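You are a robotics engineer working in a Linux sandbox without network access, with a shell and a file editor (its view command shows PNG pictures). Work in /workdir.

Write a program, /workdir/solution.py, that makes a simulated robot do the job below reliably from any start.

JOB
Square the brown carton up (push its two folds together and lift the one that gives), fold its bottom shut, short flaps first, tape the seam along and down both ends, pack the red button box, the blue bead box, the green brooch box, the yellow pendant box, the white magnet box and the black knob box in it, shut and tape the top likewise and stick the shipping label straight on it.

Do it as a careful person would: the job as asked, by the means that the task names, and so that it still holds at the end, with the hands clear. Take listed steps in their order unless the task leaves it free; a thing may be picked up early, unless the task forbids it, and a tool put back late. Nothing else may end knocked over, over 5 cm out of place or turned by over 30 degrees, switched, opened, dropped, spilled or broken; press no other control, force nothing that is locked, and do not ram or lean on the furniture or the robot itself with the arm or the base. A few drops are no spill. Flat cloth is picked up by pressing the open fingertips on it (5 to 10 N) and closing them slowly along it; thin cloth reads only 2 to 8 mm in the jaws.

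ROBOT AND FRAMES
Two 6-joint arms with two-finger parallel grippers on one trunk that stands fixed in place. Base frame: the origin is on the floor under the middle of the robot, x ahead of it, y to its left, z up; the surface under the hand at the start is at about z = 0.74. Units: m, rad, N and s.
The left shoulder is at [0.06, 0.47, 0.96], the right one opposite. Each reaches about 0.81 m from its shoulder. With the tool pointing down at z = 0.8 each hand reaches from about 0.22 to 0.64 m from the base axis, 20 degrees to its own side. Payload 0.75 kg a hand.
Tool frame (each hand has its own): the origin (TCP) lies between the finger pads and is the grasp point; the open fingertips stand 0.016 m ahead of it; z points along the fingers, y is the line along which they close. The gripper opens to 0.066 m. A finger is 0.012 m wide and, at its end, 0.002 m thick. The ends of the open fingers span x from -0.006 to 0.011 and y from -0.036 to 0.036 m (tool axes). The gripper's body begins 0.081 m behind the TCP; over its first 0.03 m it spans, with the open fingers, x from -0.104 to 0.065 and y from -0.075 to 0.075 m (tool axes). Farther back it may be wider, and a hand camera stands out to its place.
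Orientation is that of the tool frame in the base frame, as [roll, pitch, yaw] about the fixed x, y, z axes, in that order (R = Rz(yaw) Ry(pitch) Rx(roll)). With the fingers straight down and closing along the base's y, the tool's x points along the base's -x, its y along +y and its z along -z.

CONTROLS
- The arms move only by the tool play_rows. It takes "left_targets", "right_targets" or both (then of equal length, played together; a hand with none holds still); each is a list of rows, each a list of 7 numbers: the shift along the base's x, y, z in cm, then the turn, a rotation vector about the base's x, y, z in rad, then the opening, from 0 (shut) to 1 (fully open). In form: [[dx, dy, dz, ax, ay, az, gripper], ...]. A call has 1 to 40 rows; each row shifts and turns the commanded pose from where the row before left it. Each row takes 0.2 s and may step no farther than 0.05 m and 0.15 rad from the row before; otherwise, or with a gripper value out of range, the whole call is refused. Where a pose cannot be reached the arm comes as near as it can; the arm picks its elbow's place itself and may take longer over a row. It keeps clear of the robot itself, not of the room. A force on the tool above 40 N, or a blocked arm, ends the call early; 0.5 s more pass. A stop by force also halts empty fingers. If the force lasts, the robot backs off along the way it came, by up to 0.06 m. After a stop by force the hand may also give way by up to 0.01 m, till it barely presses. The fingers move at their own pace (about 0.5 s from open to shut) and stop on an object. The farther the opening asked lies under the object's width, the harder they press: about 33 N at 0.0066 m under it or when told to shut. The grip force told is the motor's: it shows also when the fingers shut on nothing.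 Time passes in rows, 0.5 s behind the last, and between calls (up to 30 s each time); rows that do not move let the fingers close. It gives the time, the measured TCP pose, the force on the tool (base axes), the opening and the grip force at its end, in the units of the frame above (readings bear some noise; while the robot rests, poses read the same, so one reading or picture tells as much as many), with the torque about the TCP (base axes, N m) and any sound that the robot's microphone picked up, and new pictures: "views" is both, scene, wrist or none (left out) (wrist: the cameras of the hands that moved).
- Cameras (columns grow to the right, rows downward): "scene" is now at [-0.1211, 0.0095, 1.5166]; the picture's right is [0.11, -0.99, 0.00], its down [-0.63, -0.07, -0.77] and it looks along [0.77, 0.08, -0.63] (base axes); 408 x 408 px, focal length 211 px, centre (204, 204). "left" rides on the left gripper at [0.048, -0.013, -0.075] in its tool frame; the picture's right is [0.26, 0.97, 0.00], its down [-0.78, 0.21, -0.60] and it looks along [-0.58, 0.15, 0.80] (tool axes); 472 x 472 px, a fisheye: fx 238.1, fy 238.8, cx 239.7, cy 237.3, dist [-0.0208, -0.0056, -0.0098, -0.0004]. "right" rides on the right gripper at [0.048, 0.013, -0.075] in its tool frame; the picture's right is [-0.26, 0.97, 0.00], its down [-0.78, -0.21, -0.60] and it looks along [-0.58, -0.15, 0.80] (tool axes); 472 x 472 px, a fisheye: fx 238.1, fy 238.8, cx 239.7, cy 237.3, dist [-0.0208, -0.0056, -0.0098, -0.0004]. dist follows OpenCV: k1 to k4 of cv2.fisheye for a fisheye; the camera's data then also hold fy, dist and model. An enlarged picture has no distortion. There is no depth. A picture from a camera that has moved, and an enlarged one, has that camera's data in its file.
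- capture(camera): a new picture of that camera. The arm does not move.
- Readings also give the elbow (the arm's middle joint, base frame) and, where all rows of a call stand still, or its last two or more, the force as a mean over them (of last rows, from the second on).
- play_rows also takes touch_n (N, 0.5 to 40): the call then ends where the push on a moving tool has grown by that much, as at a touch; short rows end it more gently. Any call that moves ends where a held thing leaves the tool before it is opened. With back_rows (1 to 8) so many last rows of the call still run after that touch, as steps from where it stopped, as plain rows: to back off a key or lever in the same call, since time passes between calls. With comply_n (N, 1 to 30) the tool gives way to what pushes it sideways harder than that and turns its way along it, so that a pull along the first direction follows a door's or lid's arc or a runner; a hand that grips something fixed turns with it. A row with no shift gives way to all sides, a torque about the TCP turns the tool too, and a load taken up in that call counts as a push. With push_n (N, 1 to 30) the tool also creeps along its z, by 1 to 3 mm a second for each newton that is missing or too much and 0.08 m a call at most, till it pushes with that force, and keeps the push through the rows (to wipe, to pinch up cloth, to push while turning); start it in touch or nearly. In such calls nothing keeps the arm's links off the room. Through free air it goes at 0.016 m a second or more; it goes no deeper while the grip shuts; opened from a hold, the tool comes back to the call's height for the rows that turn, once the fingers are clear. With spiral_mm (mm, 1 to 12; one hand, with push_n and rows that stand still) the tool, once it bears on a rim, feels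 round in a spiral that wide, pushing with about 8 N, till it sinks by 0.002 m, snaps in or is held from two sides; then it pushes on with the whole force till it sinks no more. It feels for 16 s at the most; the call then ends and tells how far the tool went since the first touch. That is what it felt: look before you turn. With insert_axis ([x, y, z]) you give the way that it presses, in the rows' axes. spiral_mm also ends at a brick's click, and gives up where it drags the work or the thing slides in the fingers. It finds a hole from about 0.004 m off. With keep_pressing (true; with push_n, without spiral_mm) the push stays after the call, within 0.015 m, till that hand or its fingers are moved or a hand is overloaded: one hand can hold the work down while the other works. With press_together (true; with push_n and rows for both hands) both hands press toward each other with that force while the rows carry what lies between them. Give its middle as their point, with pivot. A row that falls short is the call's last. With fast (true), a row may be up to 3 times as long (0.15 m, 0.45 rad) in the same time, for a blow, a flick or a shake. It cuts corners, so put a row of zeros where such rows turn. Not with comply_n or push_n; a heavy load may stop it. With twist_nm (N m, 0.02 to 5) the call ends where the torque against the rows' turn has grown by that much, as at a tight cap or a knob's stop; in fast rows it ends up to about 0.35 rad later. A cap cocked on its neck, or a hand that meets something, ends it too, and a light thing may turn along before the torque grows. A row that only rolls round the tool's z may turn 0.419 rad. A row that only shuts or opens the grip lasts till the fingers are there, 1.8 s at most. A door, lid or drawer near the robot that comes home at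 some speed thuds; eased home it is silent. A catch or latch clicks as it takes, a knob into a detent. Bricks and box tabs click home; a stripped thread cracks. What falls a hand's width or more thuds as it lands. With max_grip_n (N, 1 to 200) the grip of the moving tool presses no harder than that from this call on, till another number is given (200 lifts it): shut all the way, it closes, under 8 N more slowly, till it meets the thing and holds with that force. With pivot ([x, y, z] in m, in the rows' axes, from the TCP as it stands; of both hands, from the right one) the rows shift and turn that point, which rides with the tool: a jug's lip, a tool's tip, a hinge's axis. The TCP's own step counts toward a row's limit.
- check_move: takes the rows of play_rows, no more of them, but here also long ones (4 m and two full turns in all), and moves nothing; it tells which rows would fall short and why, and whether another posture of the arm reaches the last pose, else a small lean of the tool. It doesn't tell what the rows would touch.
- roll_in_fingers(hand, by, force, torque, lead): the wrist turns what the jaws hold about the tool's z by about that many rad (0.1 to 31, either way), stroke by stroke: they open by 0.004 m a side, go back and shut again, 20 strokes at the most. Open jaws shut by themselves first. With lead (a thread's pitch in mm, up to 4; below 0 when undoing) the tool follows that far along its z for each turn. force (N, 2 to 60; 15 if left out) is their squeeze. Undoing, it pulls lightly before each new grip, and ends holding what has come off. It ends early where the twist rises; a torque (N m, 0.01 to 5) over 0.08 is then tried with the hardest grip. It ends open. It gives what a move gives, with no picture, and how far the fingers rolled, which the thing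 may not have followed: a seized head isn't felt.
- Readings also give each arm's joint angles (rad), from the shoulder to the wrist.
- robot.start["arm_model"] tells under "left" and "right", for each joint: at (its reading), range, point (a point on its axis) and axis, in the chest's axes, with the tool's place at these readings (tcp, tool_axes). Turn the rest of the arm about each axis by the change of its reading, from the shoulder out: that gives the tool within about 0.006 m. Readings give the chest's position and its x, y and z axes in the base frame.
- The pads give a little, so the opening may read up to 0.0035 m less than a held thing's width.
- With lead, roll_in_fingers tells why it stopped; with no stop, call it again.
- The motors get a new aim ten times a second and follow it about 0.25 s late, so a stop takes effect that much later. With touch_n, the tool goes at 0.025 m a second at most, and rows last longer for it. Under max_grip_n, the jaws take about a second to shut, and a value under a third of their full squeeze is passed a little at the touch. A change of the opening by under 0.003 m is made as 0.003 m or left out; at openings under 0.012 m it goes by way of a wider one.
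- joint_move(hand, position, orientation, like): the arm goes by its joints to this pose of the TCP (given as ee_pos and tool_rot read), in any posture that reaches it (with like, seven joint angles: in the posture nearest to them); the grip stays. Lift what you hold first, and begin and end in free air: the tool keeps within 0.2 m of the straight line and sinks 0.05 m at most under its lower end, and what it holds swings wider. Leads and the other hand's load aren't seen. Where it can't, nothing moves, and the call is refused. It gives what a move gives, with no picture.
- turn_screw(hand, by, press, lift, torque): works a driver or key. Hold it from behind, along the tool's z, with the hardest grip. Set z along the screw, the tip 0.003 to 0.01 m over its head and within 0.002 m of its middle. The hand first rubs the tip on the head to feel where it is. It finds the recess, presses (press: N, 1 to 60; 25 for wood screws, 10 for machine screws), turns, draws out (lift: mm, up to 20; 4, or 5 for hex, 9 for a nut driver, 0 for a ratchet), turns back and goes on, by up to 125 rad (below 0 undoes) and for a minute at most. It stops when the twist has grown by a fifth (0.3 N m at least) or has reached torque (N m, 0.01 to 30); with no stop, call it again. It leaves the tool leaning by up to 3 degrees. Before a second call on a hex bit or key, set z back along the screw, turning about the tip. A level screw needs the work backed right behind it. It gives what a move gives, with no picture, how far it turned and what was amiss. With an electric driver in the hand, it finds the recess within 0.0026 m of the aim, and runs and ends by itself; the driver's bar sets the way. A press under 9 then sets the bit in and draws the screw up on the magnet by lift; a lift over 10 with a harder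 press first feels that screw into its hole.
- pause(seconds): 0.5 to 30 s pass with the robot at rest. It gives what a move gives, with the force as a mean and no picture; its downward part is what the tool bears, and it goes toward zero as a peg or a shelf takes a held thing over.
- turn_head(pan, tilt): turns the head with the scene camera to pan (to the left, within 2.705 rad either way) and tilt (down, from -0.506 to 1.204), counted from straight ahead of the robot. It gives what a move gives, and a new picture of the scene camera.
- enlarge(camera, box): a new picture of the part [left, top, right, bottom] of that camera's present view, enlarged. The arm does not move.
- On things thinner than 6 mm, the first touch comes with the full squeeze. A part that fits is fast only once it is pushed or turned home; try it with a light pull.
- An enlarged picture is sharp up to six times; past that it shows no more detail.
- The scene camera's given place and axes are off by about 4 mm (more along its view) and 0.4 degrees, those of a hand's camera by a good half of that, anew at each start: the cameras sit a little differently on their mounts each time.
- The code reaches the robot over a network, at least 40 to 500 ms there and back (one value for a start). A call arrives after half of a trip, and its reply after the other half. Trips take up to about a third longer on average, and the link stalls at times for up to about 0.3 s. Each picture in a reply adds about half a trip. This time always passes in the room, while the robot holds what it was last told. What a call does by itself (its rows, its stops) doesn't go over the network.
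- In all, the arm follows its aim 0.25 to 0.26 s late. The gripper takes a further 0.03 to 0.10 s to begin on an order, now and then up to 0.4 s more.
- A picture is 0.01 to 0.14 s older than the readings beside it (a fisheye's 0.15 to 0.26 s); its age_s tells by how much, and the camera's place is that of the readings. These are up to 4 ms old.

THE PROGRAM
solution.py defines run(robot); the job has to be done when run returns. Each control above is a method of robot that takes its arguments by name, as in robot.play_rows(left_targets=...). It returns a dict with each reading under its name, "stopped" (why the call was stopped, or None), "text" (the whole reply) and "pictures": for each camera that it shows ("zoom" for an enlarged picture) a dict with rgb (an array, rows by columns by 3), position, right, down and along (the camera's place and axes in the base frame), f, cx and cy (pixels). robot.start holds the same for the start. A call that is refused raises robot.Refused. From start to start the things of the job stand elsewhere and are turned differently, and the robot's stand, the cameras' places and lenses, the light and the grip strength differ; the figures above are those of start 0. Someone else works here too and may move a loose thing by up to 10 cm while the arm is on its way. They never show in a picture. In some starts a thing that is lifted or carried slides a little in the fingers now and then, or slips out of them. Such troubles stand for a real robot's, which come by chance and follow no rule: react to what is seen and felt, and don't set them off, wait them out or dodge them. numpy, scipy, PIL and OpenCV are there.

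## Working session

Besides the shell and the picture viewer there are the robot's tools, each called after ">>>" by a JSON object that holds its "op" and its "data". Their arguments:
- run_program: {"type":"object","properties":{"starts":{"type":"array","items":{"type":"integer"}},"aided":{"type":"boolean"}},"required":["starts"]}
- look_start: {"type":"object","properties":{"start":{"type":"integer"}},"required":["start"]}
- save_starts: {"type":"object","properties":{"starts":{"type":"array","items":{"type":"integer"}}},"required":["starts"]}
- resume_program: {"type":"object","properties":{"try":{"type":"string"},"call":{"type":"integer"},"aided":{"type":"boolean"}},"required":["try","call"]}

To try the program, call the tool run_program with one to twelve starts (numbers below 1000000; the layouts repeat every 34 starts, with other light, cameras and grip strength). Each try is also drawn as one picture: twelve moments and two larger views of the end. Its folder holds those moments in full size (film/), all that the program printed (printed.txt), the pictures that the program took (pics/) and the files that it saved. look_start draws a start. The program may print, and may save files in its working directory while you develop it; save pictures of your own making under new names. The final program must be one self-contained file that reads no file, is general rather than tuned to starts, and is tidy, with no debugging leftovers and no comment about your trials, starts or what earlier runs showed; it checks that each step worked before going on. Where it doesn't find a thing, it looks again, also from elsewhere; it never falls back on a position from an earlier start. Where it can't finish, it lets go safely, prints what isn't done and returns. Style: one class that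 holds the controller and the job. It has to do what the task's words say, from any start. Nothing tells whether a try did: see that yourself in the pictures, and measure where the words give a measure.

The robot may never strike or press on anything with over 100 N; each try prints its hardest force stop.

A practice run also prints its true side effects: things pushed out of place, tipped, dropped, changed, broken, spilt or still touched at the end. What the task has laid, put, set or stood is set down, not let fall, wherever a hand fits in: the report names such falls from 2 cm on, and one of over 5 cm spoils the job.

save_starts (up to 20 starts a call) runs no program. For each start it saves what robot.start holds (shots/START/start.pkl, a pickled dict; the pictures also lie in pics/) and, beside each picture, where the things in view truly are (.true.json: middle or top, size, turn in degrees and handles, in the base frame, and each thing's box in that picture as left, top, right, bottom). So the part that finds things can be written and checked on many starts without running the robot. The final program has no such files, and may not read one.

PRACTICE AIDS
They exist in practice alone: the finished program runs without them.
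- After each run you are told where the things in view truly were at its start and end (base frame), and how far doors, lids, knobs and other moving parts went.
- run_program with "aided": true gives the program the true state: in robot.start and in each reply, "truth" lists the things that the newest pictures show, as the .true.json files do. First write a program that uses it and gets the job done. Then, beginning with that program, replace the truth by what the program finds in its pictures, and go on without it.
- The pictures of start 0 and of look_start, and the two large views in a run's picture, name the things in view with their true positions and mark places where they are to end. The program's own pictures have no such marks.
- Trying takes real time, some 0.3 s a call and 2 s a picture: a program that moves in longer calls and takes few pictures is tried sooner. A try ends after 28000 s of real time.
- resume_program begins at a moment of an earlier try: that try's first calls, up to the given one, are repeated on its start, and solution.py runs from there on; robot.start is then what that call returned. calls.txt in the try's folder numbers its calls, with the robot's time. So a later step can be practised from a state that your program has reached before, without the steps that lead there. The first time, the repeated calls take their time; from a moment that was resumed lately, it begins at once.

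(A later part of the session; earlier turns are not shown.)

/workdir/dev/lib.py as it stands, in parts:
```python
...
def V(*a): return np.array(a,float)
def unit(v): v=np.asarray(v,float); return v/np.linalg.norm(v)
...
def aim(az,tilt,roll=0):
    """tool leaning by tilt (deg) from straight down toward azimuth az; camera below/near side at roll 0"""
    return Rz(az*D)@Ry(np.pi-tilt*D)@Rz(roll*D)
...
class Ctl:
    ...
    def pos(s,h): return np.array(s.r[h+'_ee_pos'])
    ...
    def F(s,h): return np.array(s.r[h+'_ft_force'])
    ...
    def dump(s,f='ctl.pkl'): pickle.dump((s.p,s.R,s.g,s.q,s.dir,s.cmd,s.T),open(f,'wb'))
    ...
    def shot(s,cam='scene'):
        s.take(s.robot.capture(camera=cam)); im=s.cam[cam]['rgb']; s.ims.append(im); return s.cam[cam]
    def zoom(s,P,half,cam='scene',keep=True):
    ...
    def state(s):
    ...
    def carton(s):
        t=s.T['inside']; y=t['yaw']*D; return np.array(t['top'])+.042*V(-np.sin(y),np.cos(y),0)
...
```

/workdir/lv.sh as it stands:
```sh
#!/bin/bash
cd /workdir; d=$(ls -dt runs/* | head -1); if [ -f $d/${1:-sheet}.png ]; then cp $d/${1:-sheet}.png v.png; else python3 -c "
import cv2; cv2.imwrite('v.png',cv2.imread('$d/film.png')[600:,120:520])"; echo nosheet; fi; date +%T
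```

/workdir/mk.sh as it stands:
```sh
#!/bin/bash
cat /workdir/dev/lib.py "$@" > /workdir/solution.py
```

View /workdir/runs/010_start4/film.png

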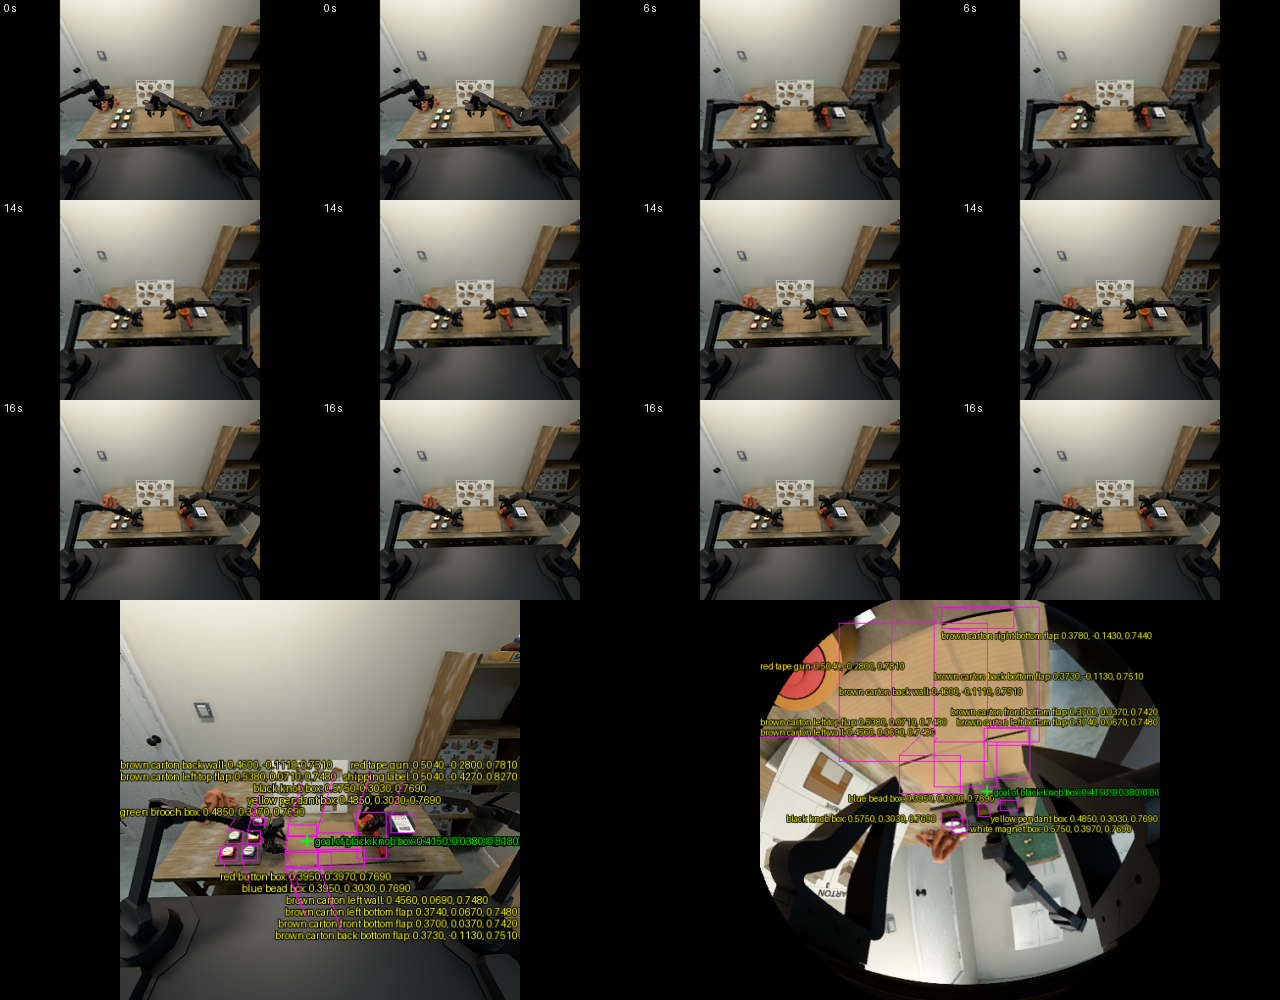

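```bash
cd /workdir; cat runs/009_start4/printed.txt; cp runs/009_start4/sheet.png v.png
```

```text
t7 l[466 224 757] e[ 1  2 -1] r0.5 F[ 2 -1  3] r[ 465 -165  767] e[0 1 8] r0.8 F[-1  0  6]
t8 l[466 218 756] e[ 1 10 -2] r0.8 F[-8 10  6] r[ 468 -158  762] e[  3 -10   3] r0.5 F[ -7 -12   4]
    btf=0 bw=178 fbf=0 in[0.427, 0.107, 0.82] -92.0 lbf=0 ltf=0 lw=2
t10 l[468 218 756] e[ 3 10 -2] r1.2 F[5 4 3] r[ 467 -157  773] e[  2 -12  -9] r1.6 F[ 8 -1 -4]
    bbf=0 bw=178 fbf=0 in[0.433, 0.11, 0.823] -90.0 lbf=0 ltf=0 lw=2
t12 l[469 222 755] e[ 4 13 -3] r1.2 F[2 9 4] r[ 470 -142  822] e[  5 -14  -6] r1.4 F[ 1 -8 -1]
    bbf=0 bw=153 in[0.434, 0.109, 0.82] -91.0 lbf=0 ltf=0 lw=27 rbf=-0
t14 l[469 225 754] e[ 4 14 -4] r1.1 F[ 1 10  2] r[ 474 -106  870] e[  9 -10   4] r1.2 F[ 0 -9  2]
    C[0.479, 0.11, 0.744] yaw-90.0 tilt1 bbf=0 bw=129 in[0.437, 0.108, 0.821] -90.0 lbf=0 ltf=0 lw=51 rbf=-0
t16 l[470 223 756] e[ 5 11 -2] r1.4 F[4 8 8] r[473 -58 899] e[ 8 -5  9] r1.2 F[-5 -9  6]
    C[0.48, 0.106, 0.747] yaw-91.0 tilt3 bbf=0 bw=104 in[0.438, 0.103, 0.823] -91.0 lbf=0 ltf=0 lw=76 rbf=-0
t18 l[475 230 757] e[10 18 -1] r3.8 F[ 4 16 11] r[482 -21 905] e[ 17 -16   6] r1.8 F[-13 -25   9]
    C[0.489, 0.111, 0.747] yaw-91.0 tilt3 bw=91 in[0.447, 0.107, 0.824] -91.0 lbf=0 ltf=0 lw=89 rbf=-0 rw=89
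t20 l[472 229 758] e[ 7 15  0] r2.4 F[ 4 13  0] r[479  33 892] e[ 14 -11   1] r1.6 F[-12 -21   5]
    C[0.485, 0.09, 0.744] yaw-92.0 tilt1 in[0.443, 0.09, 0.821] -92.0 lbf=1 ltf=0 lw=117 rbf=-0 rtf=-0 rw=117
t23 r[ 471 -100  947] e[ 6  0 -3] r0.8 F[ 8  5 -1]
    C[0.482, 0.095, 0.742] yaw-93.0 tilt0 bw=126 fbf=0 in[0.44, 0.097, 0.818] -93.0 lbf=1 ltf=-0 lw=54 rw=54
    C[0.482, 0.095, 0.742] yaw-93.0 tilt0 bw=126 fbf=0 in[0.44, 0.097, 0.818] -93.0 lbf=1 ltf=-0 lw=54 rw=54
```

View /workdir/v.png

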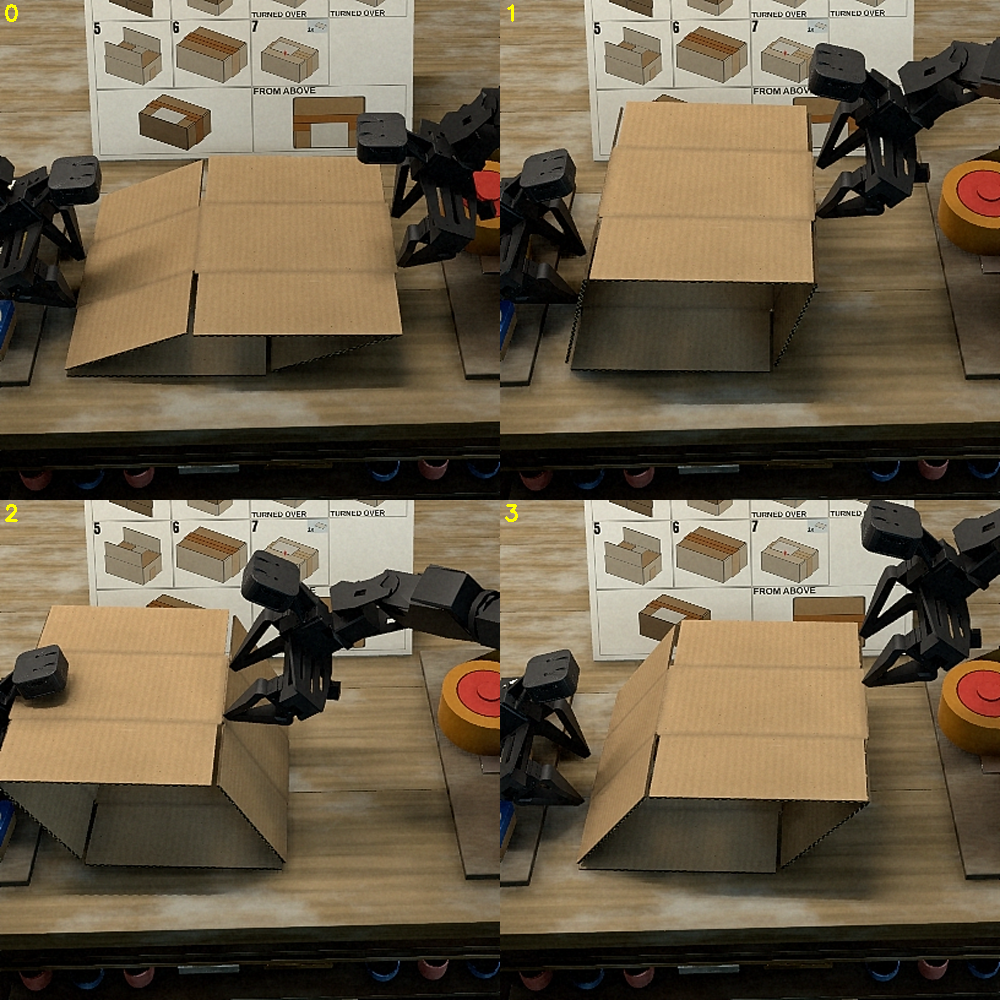

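```bash
cd /workdir
cat > dev/e11.py <<'E'
def tipw(P,R,g=1):
    """waypoint that puts the leading corner of the fingertips at P"""
    return (P-R@V(-.006,0,.016),R,g)
def square(c,C,yaw,goal):
    u=V(-np.sin(yaw*D),np.cos(yaw*D),0); up=V(0,0,1)
    A0=V(C[0],C[1],.745)-.105*u
    def at(th,over,dz=0,back=0):
        psi=45*D*np.clip((th-70)/80,0,1); t=np.pi-th*D+psi
        w=np.cos(t)*u+np.sin(t)*up; f=np.cos(psi)*u+np.sin(psi)*up
        B=.21*f+.004*w; Cc=.146*w
        k=np.clip((th-30)/60,0,1); A=A0*(1-k)+k*(V(*goal,.745)-.105*u)
        d=unit(B-Cc); lean=20+25*np.clip(th/90,0,1)
        return tipw(A+B-d*over/2+up*dz,aim(yaw-90,lean)),tipw(A+Cc+d*over/2+up*dz,aim(yaw+90,lean))
    def go(L,**k): c.go(left=[x[0] for x in L],right=[x[1] for x in L],**k)
    go([at(0,-.024,.1)],say=False); go([at(0,-.016,.03)],fix=1,say=False)
    go([at(0,-.016,-.002)],free=False,step=.01)
    go([at(0,.018,-.002)],free=False,step=.005)
    for seq in ((5,10,15,20,30),(45,60),(75,90),(105,120),(135,),(150,),(135,120),(105,90)):
        go([at(a,.02) for a in seq],free=False,step=.012); c.state()
        if seq[-1] in (120,150): c.zoom(V(.43,0.02,.85),.28)
    go([at(90,-.06,.01)],free=False,step=.012); c.state(); c.zoom(V(.43,0.02,.85),.28)
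def main(c):
    square(c,V(.465,.1,0),0,(.44,.04)); c.dump()
    c.cols=2
E
./mk.sh dev/e11.py; python3 dev/mock.py 4
```

```text
mock ok 22 s 27 calls
```

>>> {"op": "run_program", "data": {"starts": [4], "aided": true}}

```text
start 4: the program ran to its end; ended at 25 s after 27 calls; force stops 0; side effects: none; picture: runs/019_start4/film.png
truly, at the start (base frame, m): red button box middle [0.395, 0.397, 0.769], turned -87.0 degrees; brown carton inside top [0.423, 0.1, 0.818], turned -90.0 degrees; blue bead box middle [0.395, 0.303, 0.769], turned -94.0 degrees; green brooch box middle [0.485, 0.397, 0.769], turned -89.0 degrees; yellow pendant box middle [0.485, 0.303, 0.769], turned -87.0 degrees; white magnet box middle [0.575, 0.397, 0.769], turned -94.0 degrees; black knob box middle [0.575, 0.303, 0.769], turned -89.0 degrees; shipping label middle [0.5, -0.407, 0.827], turned -90.0 degrees; brown carton back bottom flap middle [0.379, -0.05, 0.751], turned to 0.0 degrees (shut 90.0, open 0.0); brown carton front bottom flap middle [0.379, 0.1, 0.742], turned to 0.0 degrees (shut 90.0, open 0.0); brown carton left bottom flap middle [0.383, 0.13, 0.748], turned to 0.0 degrees (shut 90.0, open 0.0); brown carton back wall middle [0.466, -0.05, 0.751], turned to 178.0 degrees (shut 90.0, open 0.0); brown carton left wall middle [0.465, 0.13, 0.748], turned to 2.0 degrees (shut 90.0, open 0.0); brown carton back top flap middle [0.552, -0.05, 0.751], turned to 0.0 degrees (shut 90.0, open 0.0); brown carton front top flap middle [0.552, 0.1, 0.742], turned to 0.0 degrees (shut 90.0, open 0.0); brown carton left top flap middle [0.548, 0.13, 0.748], turned to 0.0 degrees (shut 90.0, open 0.0)
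truly, at the end (base frame, m): red button box middle [0.395, 0.397, 0.769], turned -87.0 degrees; brown carton inside top [0.423, 0.092, 0.818], turned -89.0 degrees; blue bead box middle [0.395, 0.303, 0.769], turned -94.0 degrees; green brooch box middle [0.485, 0.397, 0.769], turned -89.0 degrees; yellow pendant box middle [0.485, 0.303, 0.769], turned -87.0 degrees; white magnet box middle [0.575, 0.397, 0.769], turned -94.0 degrees; black knob box middle [0.575, 0.303, 0.769], turned -89.0 degrees; shipping label middle [0.5, -0.407, 0.827], turned -90.0 degrees; brown carton left wall middle [0.465, 0.123, 0.748], turned to 2.0 degrees (shut 90.0, open 0.0); brown carton left bottom flap middle [0.382, 0.121, 0.748], turned to 0.0 degrees (shut 90.0, open 0.0); brown carton left top flap middle [0.547, 0.124, 0.748], turned to 0.0 degrees (shut 90.0, open 0.0); brown carton front bottom flap middle [0.379, 0.091, 0.742], turned to 0.0 degrees (shut 90.0, open 0.0); brown carton front top flap middle [0.551, 0.094, 0.742], turned to 0.0 degrees (shut 90.0, open 0.0); order board middle [0.485, 0.35, 0.746], turned -90.0 degrees; brown carton right wall middle [0.468, -0.087, 0.744], turned to 2.0 degrees (shut 90.0, open 0.0); brown carton back wall middle [0.468, -0.057, 0.751], turned to 178.0 degrees (shut 90.0, open 0.0)
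truly, parts that move: brown carton back bottom flap turns from 90 (shut) to 0 (open) degrees: 0 at the start, 0 to 0 on the way, 0 at the end; brown carton front bottom flap turns from 90 (shut) to 0 (open) degrees: 0 at the start, 0 to 0 on the way, 0 at the end; brown carton left bottom flap turns from 90 (shut) to 0 (open) degrees: 0 at the start, 0 to 0 on the way, 0 at the end; brown carton back wall turns from 90 (shut) to 0 (open) degrees: 178 at the start, 178 to 178 on the way, 178 at the end; brown carton left wall turns from 90 (shut) to 0 (open) degrees: 2 at the start, 2 to 2 on the way, 2 at the end; brown carton back top flap turns from 90 (shut) to 0 (open) degrees: 0 at the start, 0 to 0 on the way, 0 at the end; brown carton front top flap turns from 90 (shut) to 0 (open) degrees: 0 at the start, 0 to 0 on the way, 0 at the end; brown carton left top flap turns from 90 (shut) to 0 (open) degrees: 0 at the start, 0 to 0 on the way, 0 at the end
t8 l[467 219 760] e[ 2 -2  4] r0.9 F[0 1 3] r[ 466 -166  769] e[ 1  4 13] r1.8 F[-6 -2 13]
t9 l[467 211 758] e[2 8 2] r0.8 F[-11  12   8] r[ 469 -160  765] e[ 4 -7  9] r1.5 F[-12 -14  14]
t12 l[466 205 761] e[1 0 0] r0.7 F[ 5 -2 -2] r[ 465 -136  821] e[ 0 -2 -6] r0.8 F[-1 -1 -4]
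    bbf=0 btf=0 bw=178 ftf=0 in[0.423, 0.092, 0.818] -89.0 lbf=0 ltf=0 lw=2
t14 l[451 177 763] e[-2 -1  1] r0.8 F[ 3 -1  2] r[ 454 -114  872] e[ 2  0 -5] r0.7 F[ 7  4 -4]
    bbf=0 btf=0 bw=178 fbf=0 ftf=0 in[0.423, 0.092, 0.818] -89.0 lbf=0 ltf=0 lw=2
t15 l[437 146 796] e[-3  0 -5] r1.1 F[ 8 -4 -5] r[ 442 -101  887] e[ 2 -1 -4] r0.6 F[ 8  5 -2]
    bbf=0 btf=0 bw=178 fbf=0 ftf=0 in[0.423, 0.092, 0.818] -89.0 lbf=0 ltf=0 lw=2
t17 l[440 125 850] e[ 0 -1 -7] r0.9 F[-1  1 -4] r[442 -66 896] e[2 0 0] r0.2 F[-7 -4  1]
    bbf=0 btf=0 bw=178 fbf=0 ftf=0 in[0.423, 0.092, 0.818] -89.0 lbf=0 ltf=0 lw=2
t18 l[441 110 874] e[ 1  0 -9] r0.9 F[-1  1 -5] r[442 -50 895] e[ 2 -1  0] r0.3 F[-6 -6  2]
    bbf=0 btf=0 bw=178 fbf=0 ftf=0 in[0.423, 0.092, 0.818] -89.0 lbf=0 ltf=0 lw=2
t20 l[441  88 896] e[ 1 -2 -8] r1.0 F[-2  1 -5] r[443 -35 894] e[ 3 -2  0] r0.3 F[-7 -5  1]
    bbf=0 btf=0 bw=178 fbf=0 ftf=0 in[0.423, 0.092, 0.818] -89.0 lbf=0 ltf=0 lw=2
t22 l[441 125 858] e[ 1 -1  1] r0.8 F[ 2 -1  3] r[443 -66 889] e[ 3  0 -7] r0.9 F[ 7  5 -3]
    bbf=0 btf=0 bw=178 fbf=0 ftf=0 in[0.423, 0.092, 0.818] -89.0 lbf=0 ltf=0 lw=2
t24 l[441 146 801] e[ 1 -1  0] r0.8 F[2 0 2] r[ 443 -100  887] e[ 3  0 -5] r0.7 F[ 7  5 -3]
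    bbf=0 btf=0 bw=178 fbf=0 ftf=0 in[0.423, 0.092, 0.818] -89.0 lbf=0 ltf=0 lw=2
t25 l[439 182 792] e[-1 -1 -3] r1.1 F[ 6 -3 -4] r[ 443 -137  912] e[ 3  0 -5] r0.7 F[ 7  4 -2]
    bbf=0 bw=178 fbf=0 ftf=0 in[0.423, 0.092, 0.818] -89.0 lbf=0 ltf=0 lw=2
```

```bash
cd /workdir; ./lv.sh
```

```text
04:07:11
```

View /workdir/v.png

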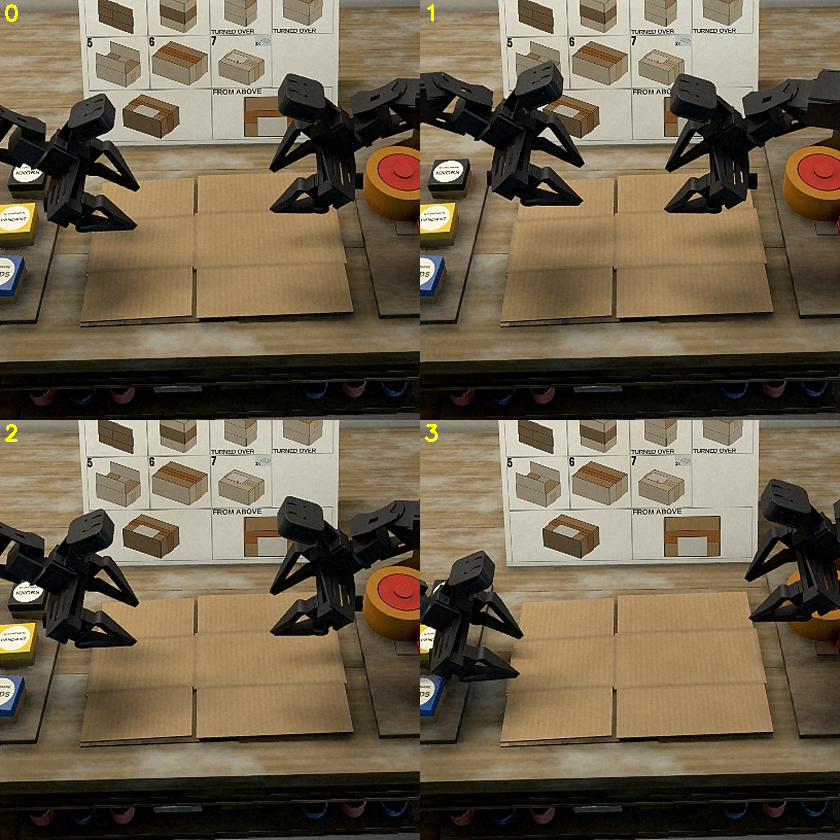

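```bash
cd /workdir; cat > dev/sq.py <<'E'
UP=V(0,0,1)
def tipw(P,R,g=1):
    """waypoint that puts the leading corner of the fingertips at P"""
    return (P-R@V(-.006,0,.016),R,g)
def go2(c,L,**k): return c.go(left=[x[0] for x in L],right=[x[1] for x in L],**k)
def slide(c,M,yaw,M2,yaw2):
    def at(M,yaw,z):
        u=V(-np.sin(yaw*D),np.cos(yaw*D),0); P=V(M[0],M[1],z)
        return tipw(P+.11*u,aim(yaw-90,20)),tipw(P-.11*u,aim(yaw+90,20))
    go2(c,[at(M,yaw,.85)],say=False); go2(c,[at(M,yaw,.775)],fix=1,say=False)
    go2(c,[at(M,yaw,.746)],free=False,step=.01,say=False); go2(c,[at(M2,yaw2,.746)],free=False,step=.008,n=4,say=False)
    go2(c,[at(M2,yaw2,.79)],step=.01,say=False)
def square(c,C,yaw,goal,top=150):
    u=V(-np.sin(yaw*D),np.cos(yaw*D),0)
    A0=V(C[0],C[1],.745)-.105*u
    def at(th,over,dz=0,back=0):
        psi=45*D*np.clip((th-70)/80,0,1); t=np.pi-th*D+psi
        w=np.cos(t)*u+np.sin(t)*UP; f=np.cos(psi)*u+np.sin(psi)*UP
        B=.21*f+.004*w; Cc=.146*w
        k=np.clip((th-30)/60,0,1); A=A0*(1-k)+k*(V(*goal,.745)-.105*u)
        d=unit(B-Cc); lean=15+30*np.clip((th-10)/80,0,1)
        return tipw(A+B-d*over/2+UP*dz,aim(yaw-90,lean)),tipw(A+Cc+d*over/2+UP*dz,aim(yaw+90,lean))
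    go2(c,[at(0,-.016,.04)],fix=1,say=False)
    go2(c,[at(0,-.016,-.003)],free=False,step=.01)
    go2(c,[at(0,.03,-.003)],free=False,step=.005)
    for seq in ((5,10,15,20,30),(45,60),(75,90),(105,120),(135,),(top,),(135,120),(105,90)):
        go2(c,[at(a,.03 if a<25 else .02) for a in seq],free=False,step=.012); c.state()
        if seq[-1] in (120,top): c.zoom(V(.43,0.02,.85),.28)
    go2(c,[at(90,-.06,.01)],free=False,step=.012); c.state(); c.zoom(V(.43,0.02,.85),.28)
E
cat > dev/e11.py <<'E'
def main(c):
    slide(c,(.465,.025),0,(.44,.04),0); c.state()
    square(c,c.carton(),c.T['inside']['yaw']+90,(.44,.04)); c.dump()
    c.cols=2
E
./mk.sh dev/sq.py dev/e11.py; python3 dev/mock.py 4
```

```text
mock ok 27 s 32 calls
```

>>> {"op": "run_program", "data": {"starts": [4], "aided": true}}

```text
start 4: the program ran to its end; ended at 32 s after 33 calls; force stops 0; side effects: none; picture: runs/020_start4/film.png
truly, at the start (base frame, m): red button box middle [0.395, 0.397, 0.769], turned -87.0 degrees; brown carton inside top [0.423, 0.1, 0.818], turned -90.0 degrees; blue bead box middle [0.395, 0.303, 0.769], turned -94.0 degrees; green brooch box middle [0.485, 0.397, 0.769], turned -89.0 degrees; yellow pendant box middle [0.485, 0.303, 0.769], turned -87.0 degrees; white magnet box middle [0.575, 0.397, 0.769], turned -94.0 degrees; black knob box middle [0.575, 0.303, 0.769], turned -89.0 degrees; shipping label middle [0.5, -0.407, 0.827], turned -90.0 degrees; brown carton back bottom flap middle [0.379, -0.05, 0.751], turned to 0.0 degrees (shut 90.0, open 0.0); brown carton front bottom flap middle [0.379, 0.1, 0.742], turned to 0.0 degrees (shut 90.0, open 0.0); brown carton left bottom flap middle [0.383, 0.13, 0.748],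 turned to 0.0 degrees (shut 90.0, open 0.0); brown carton back wall middle [0.466, -0.05, 0.751], turned to 178.0 degrees (shut 90.0, open 0.0); brown carton left wall middle [0.465, 0.13, 0.748], turned to 2.0 degrees (shut 90.0, open 0.0); brown carton back top flap middle [0.552, -0.05, 0.751], turned to 0.0 degrees (shut 90.0, open 0.0); brown carton front top flap middle [0.552, 0.1, 0.742], turned to 0.0 degrees (shut 90.0, open 0.0); brown carton left top flap middle [0.548, 0.13, 0.748], turned to 0.0 degrees (shut 90.0, open 0.0)
truly, at the end (base frame, m): red button box middle [0.408, 0.453, 0.769], turned -92.0 degrees; brown carton inside top [0.41, 0.198, 0.818], turned -95.0 degrees; blue bead box middle [0.4, 0.359, 0.769], turned -99.0 degrees; green brooch box middle [0.498, 0.445, 0.769], turned -94.0 degrees; yellow pendant box middle [0.49, 0.352, 0.769], turned -92.0 degrees; white magnet box middle [0.587, 0.438, 0.769], turned -99.0 degrees; black knob box middle [0.579, 0.344, 0.769], turned -94.0 degrees; shipping label middle [0.5, -0.407, 0.827], turned -90.0 degrees; brown carton left wall middle [0.454, 0.225, 0.748], turned to 2.0 degrees (shut 90.0, open 0.0); brown carton left bottom flap middle [0.372, 0.232, 0.748], turned to -0.3 degrees (shut 90.0, open 0.0); brown carton front bottom flap middle [0.366, 0.202, 0.742], turned to 0.1 degrees (shut 90.0, open 0.0); brown carton left top flap middle [0.537, 0.218, 0.748], turned to 0.2 degrees (shut 90.0, open 0.0); brown carton front top flap middle [0.538, 0.188, 0.742], turned to 0.1 degrees (shut 90.0, open 0.0); brown carton back wall middle [0.439, 0.046, 0.751], turned to 178.0 degrees (shut 90.0, open 0.0); brown carton back bottom flap middle [0.353, 0.053, 0.751], turned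 to 0.0 degrees (shut 90.0, open 0.0); brown carton back top flap middle [0.525, 0.038, 0.751], turned to 0.4 degrees (shut 90.0, open 0.0)
truly, parts that move: brown carton back bottom flap turns from 90 (shut) to 0 (open) degrees: 0 at the start, 0 to 0 on the way, 0 at the end; brown carton front bottom flap turns from 90 (shut) to 0 (open) degrees: 0 at the start, -0.4 to 0.1 on the way, 0.1 at the end; brown carton left bottom flap turns from 90 (shut) to 0 (open) degrees: 0 at the start, -0.3 to 0.7 on the way, -0.3 at the end; brown carton back wall turns from 90 (shut) to 0 (open) degrees: 178 at the start, 178 to 178 on the way, 178 at the end; brown carton left wall turns from 90 (shut) to 0 (open) degrees: 2 at the start, 2 to 2.1 on the way, 2 at the end; brown carton back top flap turns from 90 (shut) to 0 (open) degrees: 0 at the start, 0 to 0.4 on the way, 0.4 at the end; brown carton front top flap turns from 90 (shut) to 0 (open) degrees: 0 at the start, 0 to 0.1 on the way, 0.1 at the end; brown carton left top flap turns from 90 (shut) to 0 (open) degrees: 0 at the start, 0 to 0.2 on the way, 0.2 at the end
    bbf=0 btf=0 bw=178 fbf=0 ftf=0 in[0.399, 0.113, 0.818] -90.0 lbf=0 ltf=0 lw=2
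t14 l[441 233 762] e[0 1 6] r0.6 F[ 2 -1  2] r[ 441 -156  761] e[0 0 5] r0.3 F[-5 -3  3]
t16 l[445 218 761] e[ 4 10  5] r1.5 F[-9 11  7] r[ 446 -144  759] e[  5 -11   3] r0.8 F[ -9 -14   2]
t18 l[443 220 765] e[2 3 4] r0.9 F[ 4 -2  0] r[ 443 -123  827] e[ 2 -3 -2] r0.8 F[ 7  4 -3]
    btf=0 bw=178 fbf=0 ftf=0 in[0.405, 0.155, 0.837] -94.0 lbf=0 ltf=0 lw=2
t20 l[450 201 770] e[ 9 17  7] r1.7 F[-4 21 17] r[ 452 -121  873] e[ 12 -15  -4] r1.9 F[ 7 -9  1]
    btf=0 bw=178 fbf=0 ftf=0 in[0.415, 0.156, 0.849] -93.0 lbf=0 ltf=0 lw=2
t22 l[442 150 800] e[ 2  4 -1] r1.0 F[-1  4 -2] r[ 449 -102  893] e[ 9 -2  2] r1.2 F[6 1 0]
    bbf=0 btf=0 bw=178 fbf=0 ftf=0 in[0.415, 0.175, 0.853] -94.0 lbf=0 ltf=0 lw=2
t24 l[440 128 855] e[ 0  2 -3] r1.0 F[-2  0 -4] r[447 -67 902] e[ 7 -1  6] r1.0 F[-7 -8  2]
    bbf=0 btf=0 bw=178 fbf=-0 ftf=0 in[0.411, 0.205, 0.856] -94.0 lbf=1 ltf=0 lw=2
t25 l[441 109 877] e[ 1  0 -5] r1.0 F[-1  1 -4] r[448 -50 900] e[ 8 -1  5] r1.1 F[-9 -9  3]
    bbf=0 btf=0 bw=178 ftf=0 in[0.413, 0.223, 0.856] -94.0 lw=2 rbf=-0 rtf=-0 rw=2
t26 l[441  90 899] e[ 1  0 -5] r1.0 F[-1  1 -4] r[447 -34 898] e[ 7 -1  4] r1.2 F[ -7 -10   3]
    bbf=0 btf=0 bw=178 fbf=-0 ftf=0 in[0.414, 0.24, 0.855] -95.0 rbf=-0 rtf=-0 rw=2
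t28 l[443 126 862] e[3 0 5] r0.9 F[ 2 -2  3] r[444 -64 893] e[ 4  3 -3] r1.2 F[ 7  6 -3]
    bbf=0 btf=0 bw=178 fbf=0 ftf=0 in[0.41, 0.198, 0.818] -95.0 ltf=0 lw=2 rw=2
t30 l[440 148 805] e[0 2 4] r1.0 F[2 0 2] r[443 -97 890] e[ 3  3 -1] r1.1 F[ 7  5 -3]
    bbf=0 btf=0 bw=178 fbf=0 ftf=0 in[0.41, 0.198, 0.818] -95.0 lbf=-0 ltf=0 lw=2
t32 l[438 185 795] e[-2  2  0] r1.0 F[ 5 -3 -4] r[ 445 -134  917] e[5 3 0] r0.7 F[ 8  4 -3]
    bbf=0 btf=0 bw=178 fbf=0 ftf=0 in[0.41, 0.198, 0.818] -95.0 lbf=-0 ltf=0 lw=2
```

```bash
cd /workdir; ./lv.sh
```

```text
04:10:26
```

View /workdir/v.png

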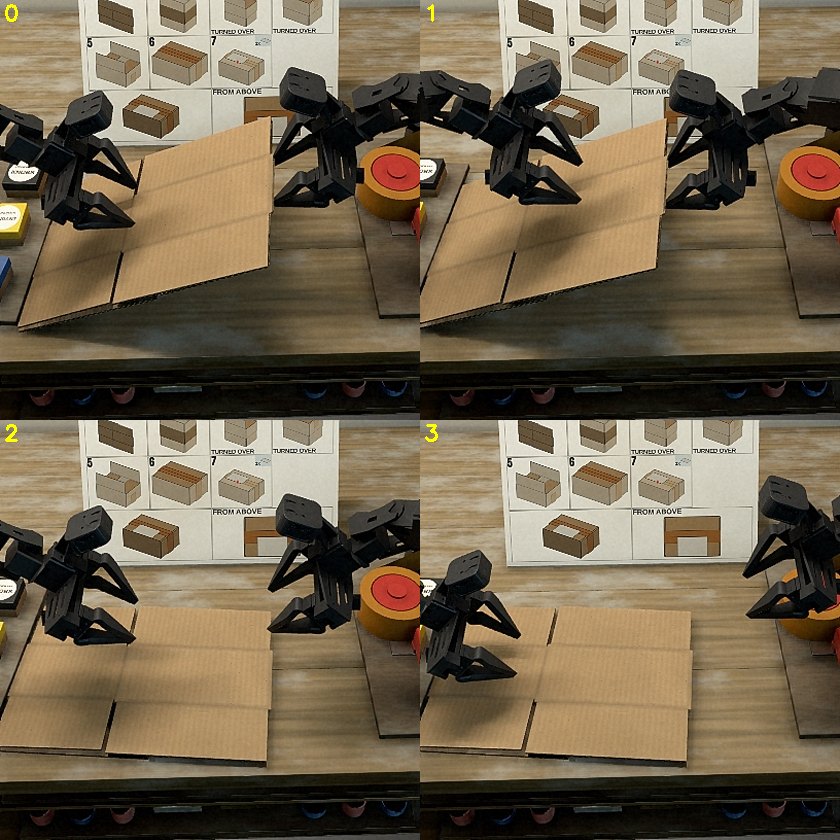

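```bash
cd /workdir; python3 - <<'E'
s=open('dev/sq.py').read()
a=s.index("    go2(c,[at(0,-.016,.04)]")
s=s[:a]+'''    go2(c,[at(0,-.024,.04)],fix=1,say=False)
    go2(c,[at(0,-.024,-.016)],free=False,step=.01)
    eL,eR=[c.pos(h)[2]-c.p[h][2]-.016 for h in('left','right')]
    at0=at
    def at(th,over,dz=0):
        l,r=at0(th,over,dz); k=1-np.clip((th-30)/40,0,1)
        return (l[0]+UP*(eL-.006)*k,l[1],1),(r[0]+UP*(eR-.001)*k,r[1],1)
    go2(c,[at(0,-.024),at(0,.034)],free=False,step=.008)
    for seq in ((5,10),(15,20,30),(45,60),(75,90),(105,120),(135,),(top,),(135,120),(105,90)):
        go2(c,[at(a,.034 if a<25 else .026) for a in seq],free=False,step=.012); c.state()
        if seq[-1]==30 and c.T['left wall']['now']<10: return
        if seq[-1] in (120,top): c.zoom(V(.43,0.02,.85),.28)
    go2(c,[at(90,-.06,.01)],free=False,step=.012); c.state(); c.zoom(V(.43,0.02,.85),.28)
'''
open('dev/sq.py','w').write(s)
E
./mk.sh dev/sq.py dev/e11.py; python3 dev/mock.py 4
```

```text
mock ok 16 s 14 calls
```

>>> {"op": "run_program", "data": {"starts": [4], "aided": true}}

```text
start 4: the program ran to its end; ended at 19 s after 15 calls; force stops 0; side effects: carton right is still touched; carton left is still touched; picture: runs/021_start4/film.png
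truly, at the start (base frame, m): red button box middle [0.395, 0.397, 0.769], turned -87.0 degrees; brown carton inside top [0.423, 0.1, 0.818], turned -90.0 degrees; blue bead box middle [0.395, 0.303, 0.769], turned -94.0 degrees; green brooch box middle [0.485, 0.397, 0.769], turned -89.0 degrees; yellow pendant box middle [0.485, 0.303, 0.769], turned -87.0 degrees; white magnet box middle [0.575, 0.397, 0.769], turned -94.0 degrees; black knob box middle [0.575, 0.303, 0.769], turned -89.0 degrees; shipping label middle [0.5, -0.407, 0.827], turned -90.0 degrees; brown carton back bottom flap middle [0.379, -0.05, 0.751], turned to 0.0 degrees (shut 90.0, open 0.0); brown carton front bottom flap middle [0.379, 0.1, 0.742], turned to 0.0 degrees (shut 90.0, open 0.0); brown carton left bottom flap middle [0.383, 0.13, 0.748], turned to 0.0 degrees (shut 90.0, open 0.0); brown carton back wall middle [0.466, -0.05, 0.751], turned to 178.0 degrees (shut 90.0, open 0.0); brown carton left wall middle [0.465, 0.13, 0.748], turned to 2.0 degrees (shut 90.0, open 0.0); brown carton back top flap middle [0.552, -0.05, 0.751], turned to 0.0 degrees (shut 90.0, open 0.0); brown carton front top flap middle [0.552, 0.1, 0.742], turned to 0.0 degrees (shut 90.0, open 0.0); brown carton left top flap middle [0.548, 0.13, 0.748], turned to 0.0 degrees (shut 90.0, open 0.0)
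truly, at the end (base frame, m): red button box middle [0.395, 0.397, 0.769], turned -87.0 degrees; brown carton inside top [0.408, 0.132, 0.836], turned -90.0 degrees; blue bead box middle [0.395, 0.303, 0.769], turned -94.0 degrees; green brooch box middle [0.485, 0.397, 0.769], turned -89.0 degrees; yellow pendant box middle [0.485, 0.303, 0.769], turned -87.0 degrees; white magnet box middle [0.575, 0.397, 0.769], turned -94.0 degrees; black knob box middle [0.575, 0.303, 0.769], turned -89.0 degrees; shipping label middle [0.5, -0.407, 0.827], turned -90.0 degrees; brown carton left wall middle [0.45, 0.15, 0.762], turned to 2.0 degrees (shut 90.0, open 0.0); brown carton right wall middle [0.45, -0.058, 0.792], turned to 2.0 degrees (shut 90.0, open 0.0); brown carton left top flap middle [0.532, 0.15, 0.761], turned to 0.0 degrees (shut 90.0, open 0.0); brown carton back wall middle [0.45, -0.027, 0.794], turned to 178.0 degrees (shut 90.0, open 0.0); brown carton right top flap middle [0.532, -0.058, 0.792], turned to 0.1 degrees (shut 90.0, open 0.0); brown carton left bottom flap middle [0.367, 0.15, 0.762], turned to 0.0 degrees (shut 90.0, open 0.0); brown carton right bottom flap middle [0.367, -0.058, 0.792], turned to 0.0 degrees (shut 90.0, open 0.0); order board middle [0.485, 0.35, 0.746], turned -90.0 degrees
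truly, parts that move: brown carton back bottom flap turns from 90 (shut) to 0 (open) degrees: 0 at the start, 0 to 0 on the way, 0 at the end; brown carton front bottom flap turns from 90 (shut) to 0 (open) degrees: 0 at the start, 0 to 0 on the way, 0 at the end; brown carton left bottom flap turns from 90 (shut) to 0 (open) degrees: 0 at the start, 0 to 0 on the way, 0 at the end; brown carton back wall turns from 90 (shut) to 0 (open) degrees: 178 at the start, 178 to 178 on the way, 178 at the end; brown carton left wall turns from 90 (shut) to 0 (open) degrees: 2 at the start, 2 to 2 on the way, 2 at the end; brown carton back top flap turns from 90 (shut) to 0 (open) degrees: 0 at the start, 0 to 0 on the way, 0 at the end; brown carton front top flap turns from 90 (shut) to 0 (open) degrees: 0 at the start, 0 to 0.2 on the way, 0.2 at the end; brown carton left top flap turns from 90 (shut) to 0 (open) degrees: 0 at the start, 0 to 0 on the way, 0 at the end
    bbf=0 btf=0 bw=178 fbf=0 ftf=0 in[0.399, 0.113, 0.818] -90.0 lbf=0 ltf=0 lw=2
t15 l[443 234 755] e[ 2 -2 12] r0.8 F[-13   8  15] r[ 442 -160  758] e[ 1  0 16] r0.9 F[-13 -12  21]
t16 l[446 227 756] e[ 5 20  6] r1.2 F[-18  27  17] r[ 449 -148  758] e[  8 -17   1] r1.7 F[ -7 -19   3]
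t18 l[448 226 756] e[ 7 19  5] r1.5 F[-5 19  5] r[ 448 -148  773] e[  7 -19  -8] r1.8 F[ -2 -14  -5]
    btf=0 bw=178 ftf=0 in[0.405, 0.12, 0.824] -91.0 lbf=0 ltf=0 lw=2
t19 l[448 228 754] e[ 7 14  2] r3.6 F[ 5 14  4] r[ 454 -143  817] e[ 13 -25  -9] r2.9 F[  7 -16   0]
    btf=0 bw=178 fbf=0 ftf=0 in[0.408, 0.132, 0.836] -90.0 lbf=0 ltf=0 lw=2
```

```bash
cd /workdir; ./lv.sh
```

```text
nosheet
04:13:15
```

View /workdir/v.png

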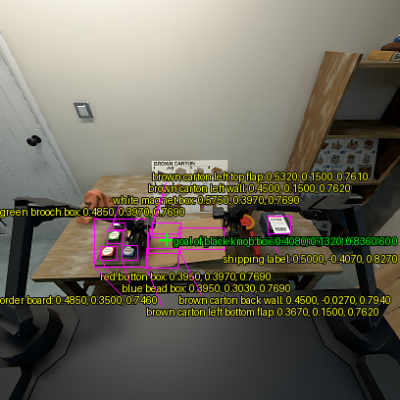

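```bash
cd /workdir; cat > dev/e12.py <<'E'
def tipl(P,R,g=1):
    """trailing (lowest) corner on the height of P, leading corner over P"""
    p=P-R@V(-.006,0,.016); p[2]=P[2]-(R@V(.006,0,.016))[2]; return (p,R,g)
def main(c):
    slide(c,(.465,.025),0,(.44,.04),0); c.state()
    x=.44; yB=.215; yC=yB-.36; first=True; out=[]
    for lL,lR,dz,ov in [(22,35,0,.034),(22,25,0,.034),(22,25,.004,.034),(30,35,0,.034),(15,35,0,.034),(22,15,0,.034),(22,15,.006,.034),(22,35,0,.02),(30,25,.004,.034),(22,35,.003,.034),(22,35,.006,.034),(22,25,0,.05)]:
        RL,RR=aim(-90,lL),aim(90,lR)
        def at(a,b,zl,zr,dx=0): return tipl(V(x+dx,yB-a,.74+zl),RL),tipl(V(x+dx,yC+b,.74+zr),RR)
        go2(c,[at(-.012,-.012,.02,.02)],say=False)
        go2(c,[at(-.012,-.012,-.012,-.012)],free=False,step=.01,say=False)
        eL,eR=[c.pos(h)[2]-c.p[h][2]-.012 for h in('left','right')]
        k=ov/2
        go2(c,[at(-.012,-.012,eL-.004,eR+dz),at(k,k,eL-.004,eR+dz,-k*.4)],free=False,step=.008,say=False)
        z0=c.pos('right')[2]-at(0,0,0,eR)[1][0][2]
        go2(c,[at(k,k+.003,eL-.004,eR+dz+.025,-k*.4)],free=False,step=.006,say=False)
        c.shot(); a1=180-c.T['back wall']['now']
        go2(c,[at(k,k+.009,eL-.004,eR+dz+.05,-k*.4)],free=False,step=.006,say=False)
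        c.shot(); c.ims=[]; a2=180-c.T['back wall']['now']
        print(lL,lR,dz,ov,f'e {eL*1000:.0f} {eR*1000:.0f} z0 {z0*1000:.1f}','->',a1,a2,'F',c.F('left')[1],c.F('right')[1],c.T['back wall']['centre'])
        go2(c,[at(k,k,eL-.004,eR+.008,-k*.4),at(-.012,-.012,0,.008)],free=False,step=.012,say=False)
E
./mk.sh dev/sq.py dev/e12.py; python3 dev/mock.py 4
```

```text
mock ok 113 s 103 calls
```

>>> {"op": "run_program", "data": {"starts": [4], "aided": true}}

```text
start 4: the program ran to its end; ended at 128 s after 103 calls; force stops 2, the hardest at 46 N; side effects: carton left is still touched; picture: runs/022_start4/film.png
truly, at the start (base frame, m): red button box middle [0.395, 0.397, 0.769], turned -87.0 degrees; brown carton inside top [0.423, 0.1, 0.818], turned -90.0 degrees; blue bead box middle [0.395, 0.303, 0.769], turned -94.0 degrees; green brooch box middle [0.485, 0.397, 0.769], turned -89.0 degrees; yellow pendant box middle [0.485, 0.303, 0.769], turned -87.0 degrees; white magnet box middle [0.575, 0.397, 0.769], turned -94.0 degrees; black knob box middle [0.575, 0.303, 0.769], turned -89.0 degrees; shipping label middle [0.5, -0.407, 0.827], turned -90.0 degrees; brown carton back bottom flap middle [0.379, -0.05, 0.751], turned to 0.0 degrees (shut 90.0, open 0.0); brown carton front bottom flap middle [0.379, 0.1, 0.742], turned to 0.0 degrees (shut 90.0, open 0.0); brown carton left bottom flap middle [0.383, 0.13, 0.748], turned to 0.0 degrees (shut 90.0, open 0.0); brown carton back wall middle [0.466, -0.05, 0.751], turned to 178.0 degrees (shut 90.0, open 0.0); brown carton left wall middle [0.465, 0.13, 0.748], turned to 2.0 degrees (shut 90.0, open 0.0); brown carton back top flap middle [0.552, -0.05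, 0.751], turned to 0.0 degrees (shut 90.0, open 0.0); brown carton front top flap middle [0.552, 0.1, 0.742], turned to 0.0 degrees (shut 90.0, open 0.0); brown carton left top flap middle [0.548, 0.13, 0.748], turned to 0.0 degrees (shut 90.0, open 0.0)
truly, at the end (base frame, m): red button box middle [0.395, 0.398, 0.769], turned -87.0 degrees; brown carton inside top [0.407, 0.147, 0.818], turned -90.0 degrees; blue bead box middle [0.395, 0.304, 0.769], turned -94.0 degrees; green brooch box middle [0.485, 0.398, 0.769], turned -89.0 degrees; yellow pendant box middle [0.489, 0.306, 0.769], turned -85.0 degrees; white magnet box middle [0.575, 0.398, 0.769], turned -94.0 degrees; black knob box middle [0.575, 0.304, 0.769], turned -89.0 degrees; shipping label middle [0.5, -0.407, 0.827], turned -90.0 degrees; brown carton left wall middle [0.45, 0.177, 0.748], turned to 2.0 degrees (shut 90.0, open 0.0); brown carton left bottom flap middle [0.367, 0.178, 0.748], turned to 0.0 degrees (shut 90.0, open 0.0); brown carton left top flap middle [0.532, 0.177, 0.748], turned to 0.0 degrees (shut 90.0, open 0.0); order board middle [0.485, 0.352, 0.746], turned -90.0 degrees; brown carton front bottom flap middle [0.363, 0.147, 0.742], turned to 0.1 degrees (shut 90.0, open 0.0); red tape gun middle [0.509, -0.266, 0.781], turned 1.0 degrees; brown carton right wall middle [0.449, -0.033, 0.744], turned to 2.0 degrees (shut 90.0, open 0.0); brown carton right bottom flap middle [0.367, -0.033, 0.744], turned to -0.1 degrees (shut 90.0, open 0.0)
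truly, parts that move: brown carton back bottom flap turns from 90 (shut) to 0 (open) degrees: 0 at the start, 0 to 0.5 on the way, 0.5 at the end; brown carton front bottom flap turns from 90 (shut) to 0 (open) degrees: 0 at the start, 0 to 0.1 on the way, 0.1 at the end; brown carton left bottom flap turns from 90 (shut) to 0 (open) degrees: 0 at the start, 0 to 0 on the way, 0 at the end; brown carton back wall turns from 90 (shut) to 0 (open) degrees: 178 at the start, 178 to 178 on the way, 178 at the end; brown carton left wall turns from 90 (shut) to 0 (open) degrees: 2 at the start, 2 to 2.1 on the way, 2 at the end; brown carton back top flap turns from 90 (shut) to 0 (open) degrees: 0 at the start, 0 to 0.1 on the way, 0.1 at the end; brown carton front top flap turns from 90 (shut) to 0 (open) degrees: 0 at the start, 0 to 0.1 on the way, 0.1 at the end; brown carton left top flap turns from 90 (shut) to 0 (open) degrees: 0 at the start, 0 to 0 on the way, 0 at the end
    bbf=0 btf=0 bw=178 fbf=0 ftf=0 in[0.4, 0.113, 0.818] -90.0 lbf=0 ltf=0 lw=2
22 35 0 0.034 e 1 12 z0 6.9 -> 2.0 2.0 F 3.5 -1.2 [0.44, -0.042, 0.751]
22 25 0 0.034 e -2 3 z0 3.0 -> 2.0 2.0 F 18.7 -17.2 [0.442, -0.036, 0.778]
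22 25 0.004 0.034 e -2 3 z0 3.6 -> 2.0 2.0 F 21.1 -18.2 [0.443, -0.035, 0.782]
30 35 0 0.034 e 3 5 z0 5.6 -> 2.0 2.0 F 4.7 -0.6 [0.441, -0.031, 0.751]
15 35 0 0.034 e 4 5 z0 5.9 -> 2.0 2.0 F 4.0 -0.7 [0.444, -0.025, 0.751]
22 15 0 0.034 e 4 2 z0 3.6 -> 2.0 2.0 F 10.0 -8.7 [0.448, -0.023, 0.778]
22 15 0.006 0.034 e 4 2 z0 13.3 -> 2.0 2.0 F 3.3 -0.5 [0.452, -0.029, 0.751]
22 35 0 0.02 e 4 5 z0 3.7 -> 2.0 2.0 F 3.6 -0.7 [0.454, -0.029, 0.751]
30 25 0.004 0.034 e 3 3 z0 8.7 -> 2.0 2.0 F 3.6 -0.9 [0.452, -0.035, 0.751]
22 35 0.003 0.034 e 4 5 z0 5.5 -> 2.0 2.0 F 3.5 -0.5 [0.456, -0.031, 0.751]
22 35 0.006 0.034 e -12 -12 z0 17.1 -> 2.0 2.0 F 12.6 -1.6 [0.468, -0.025, 0.751]
22 25 0 0.05 e 4 3 z0 4.5 -> 2.0 2.0 F 4.8 -0.7 [0.445, -0.023, 0.751]
```

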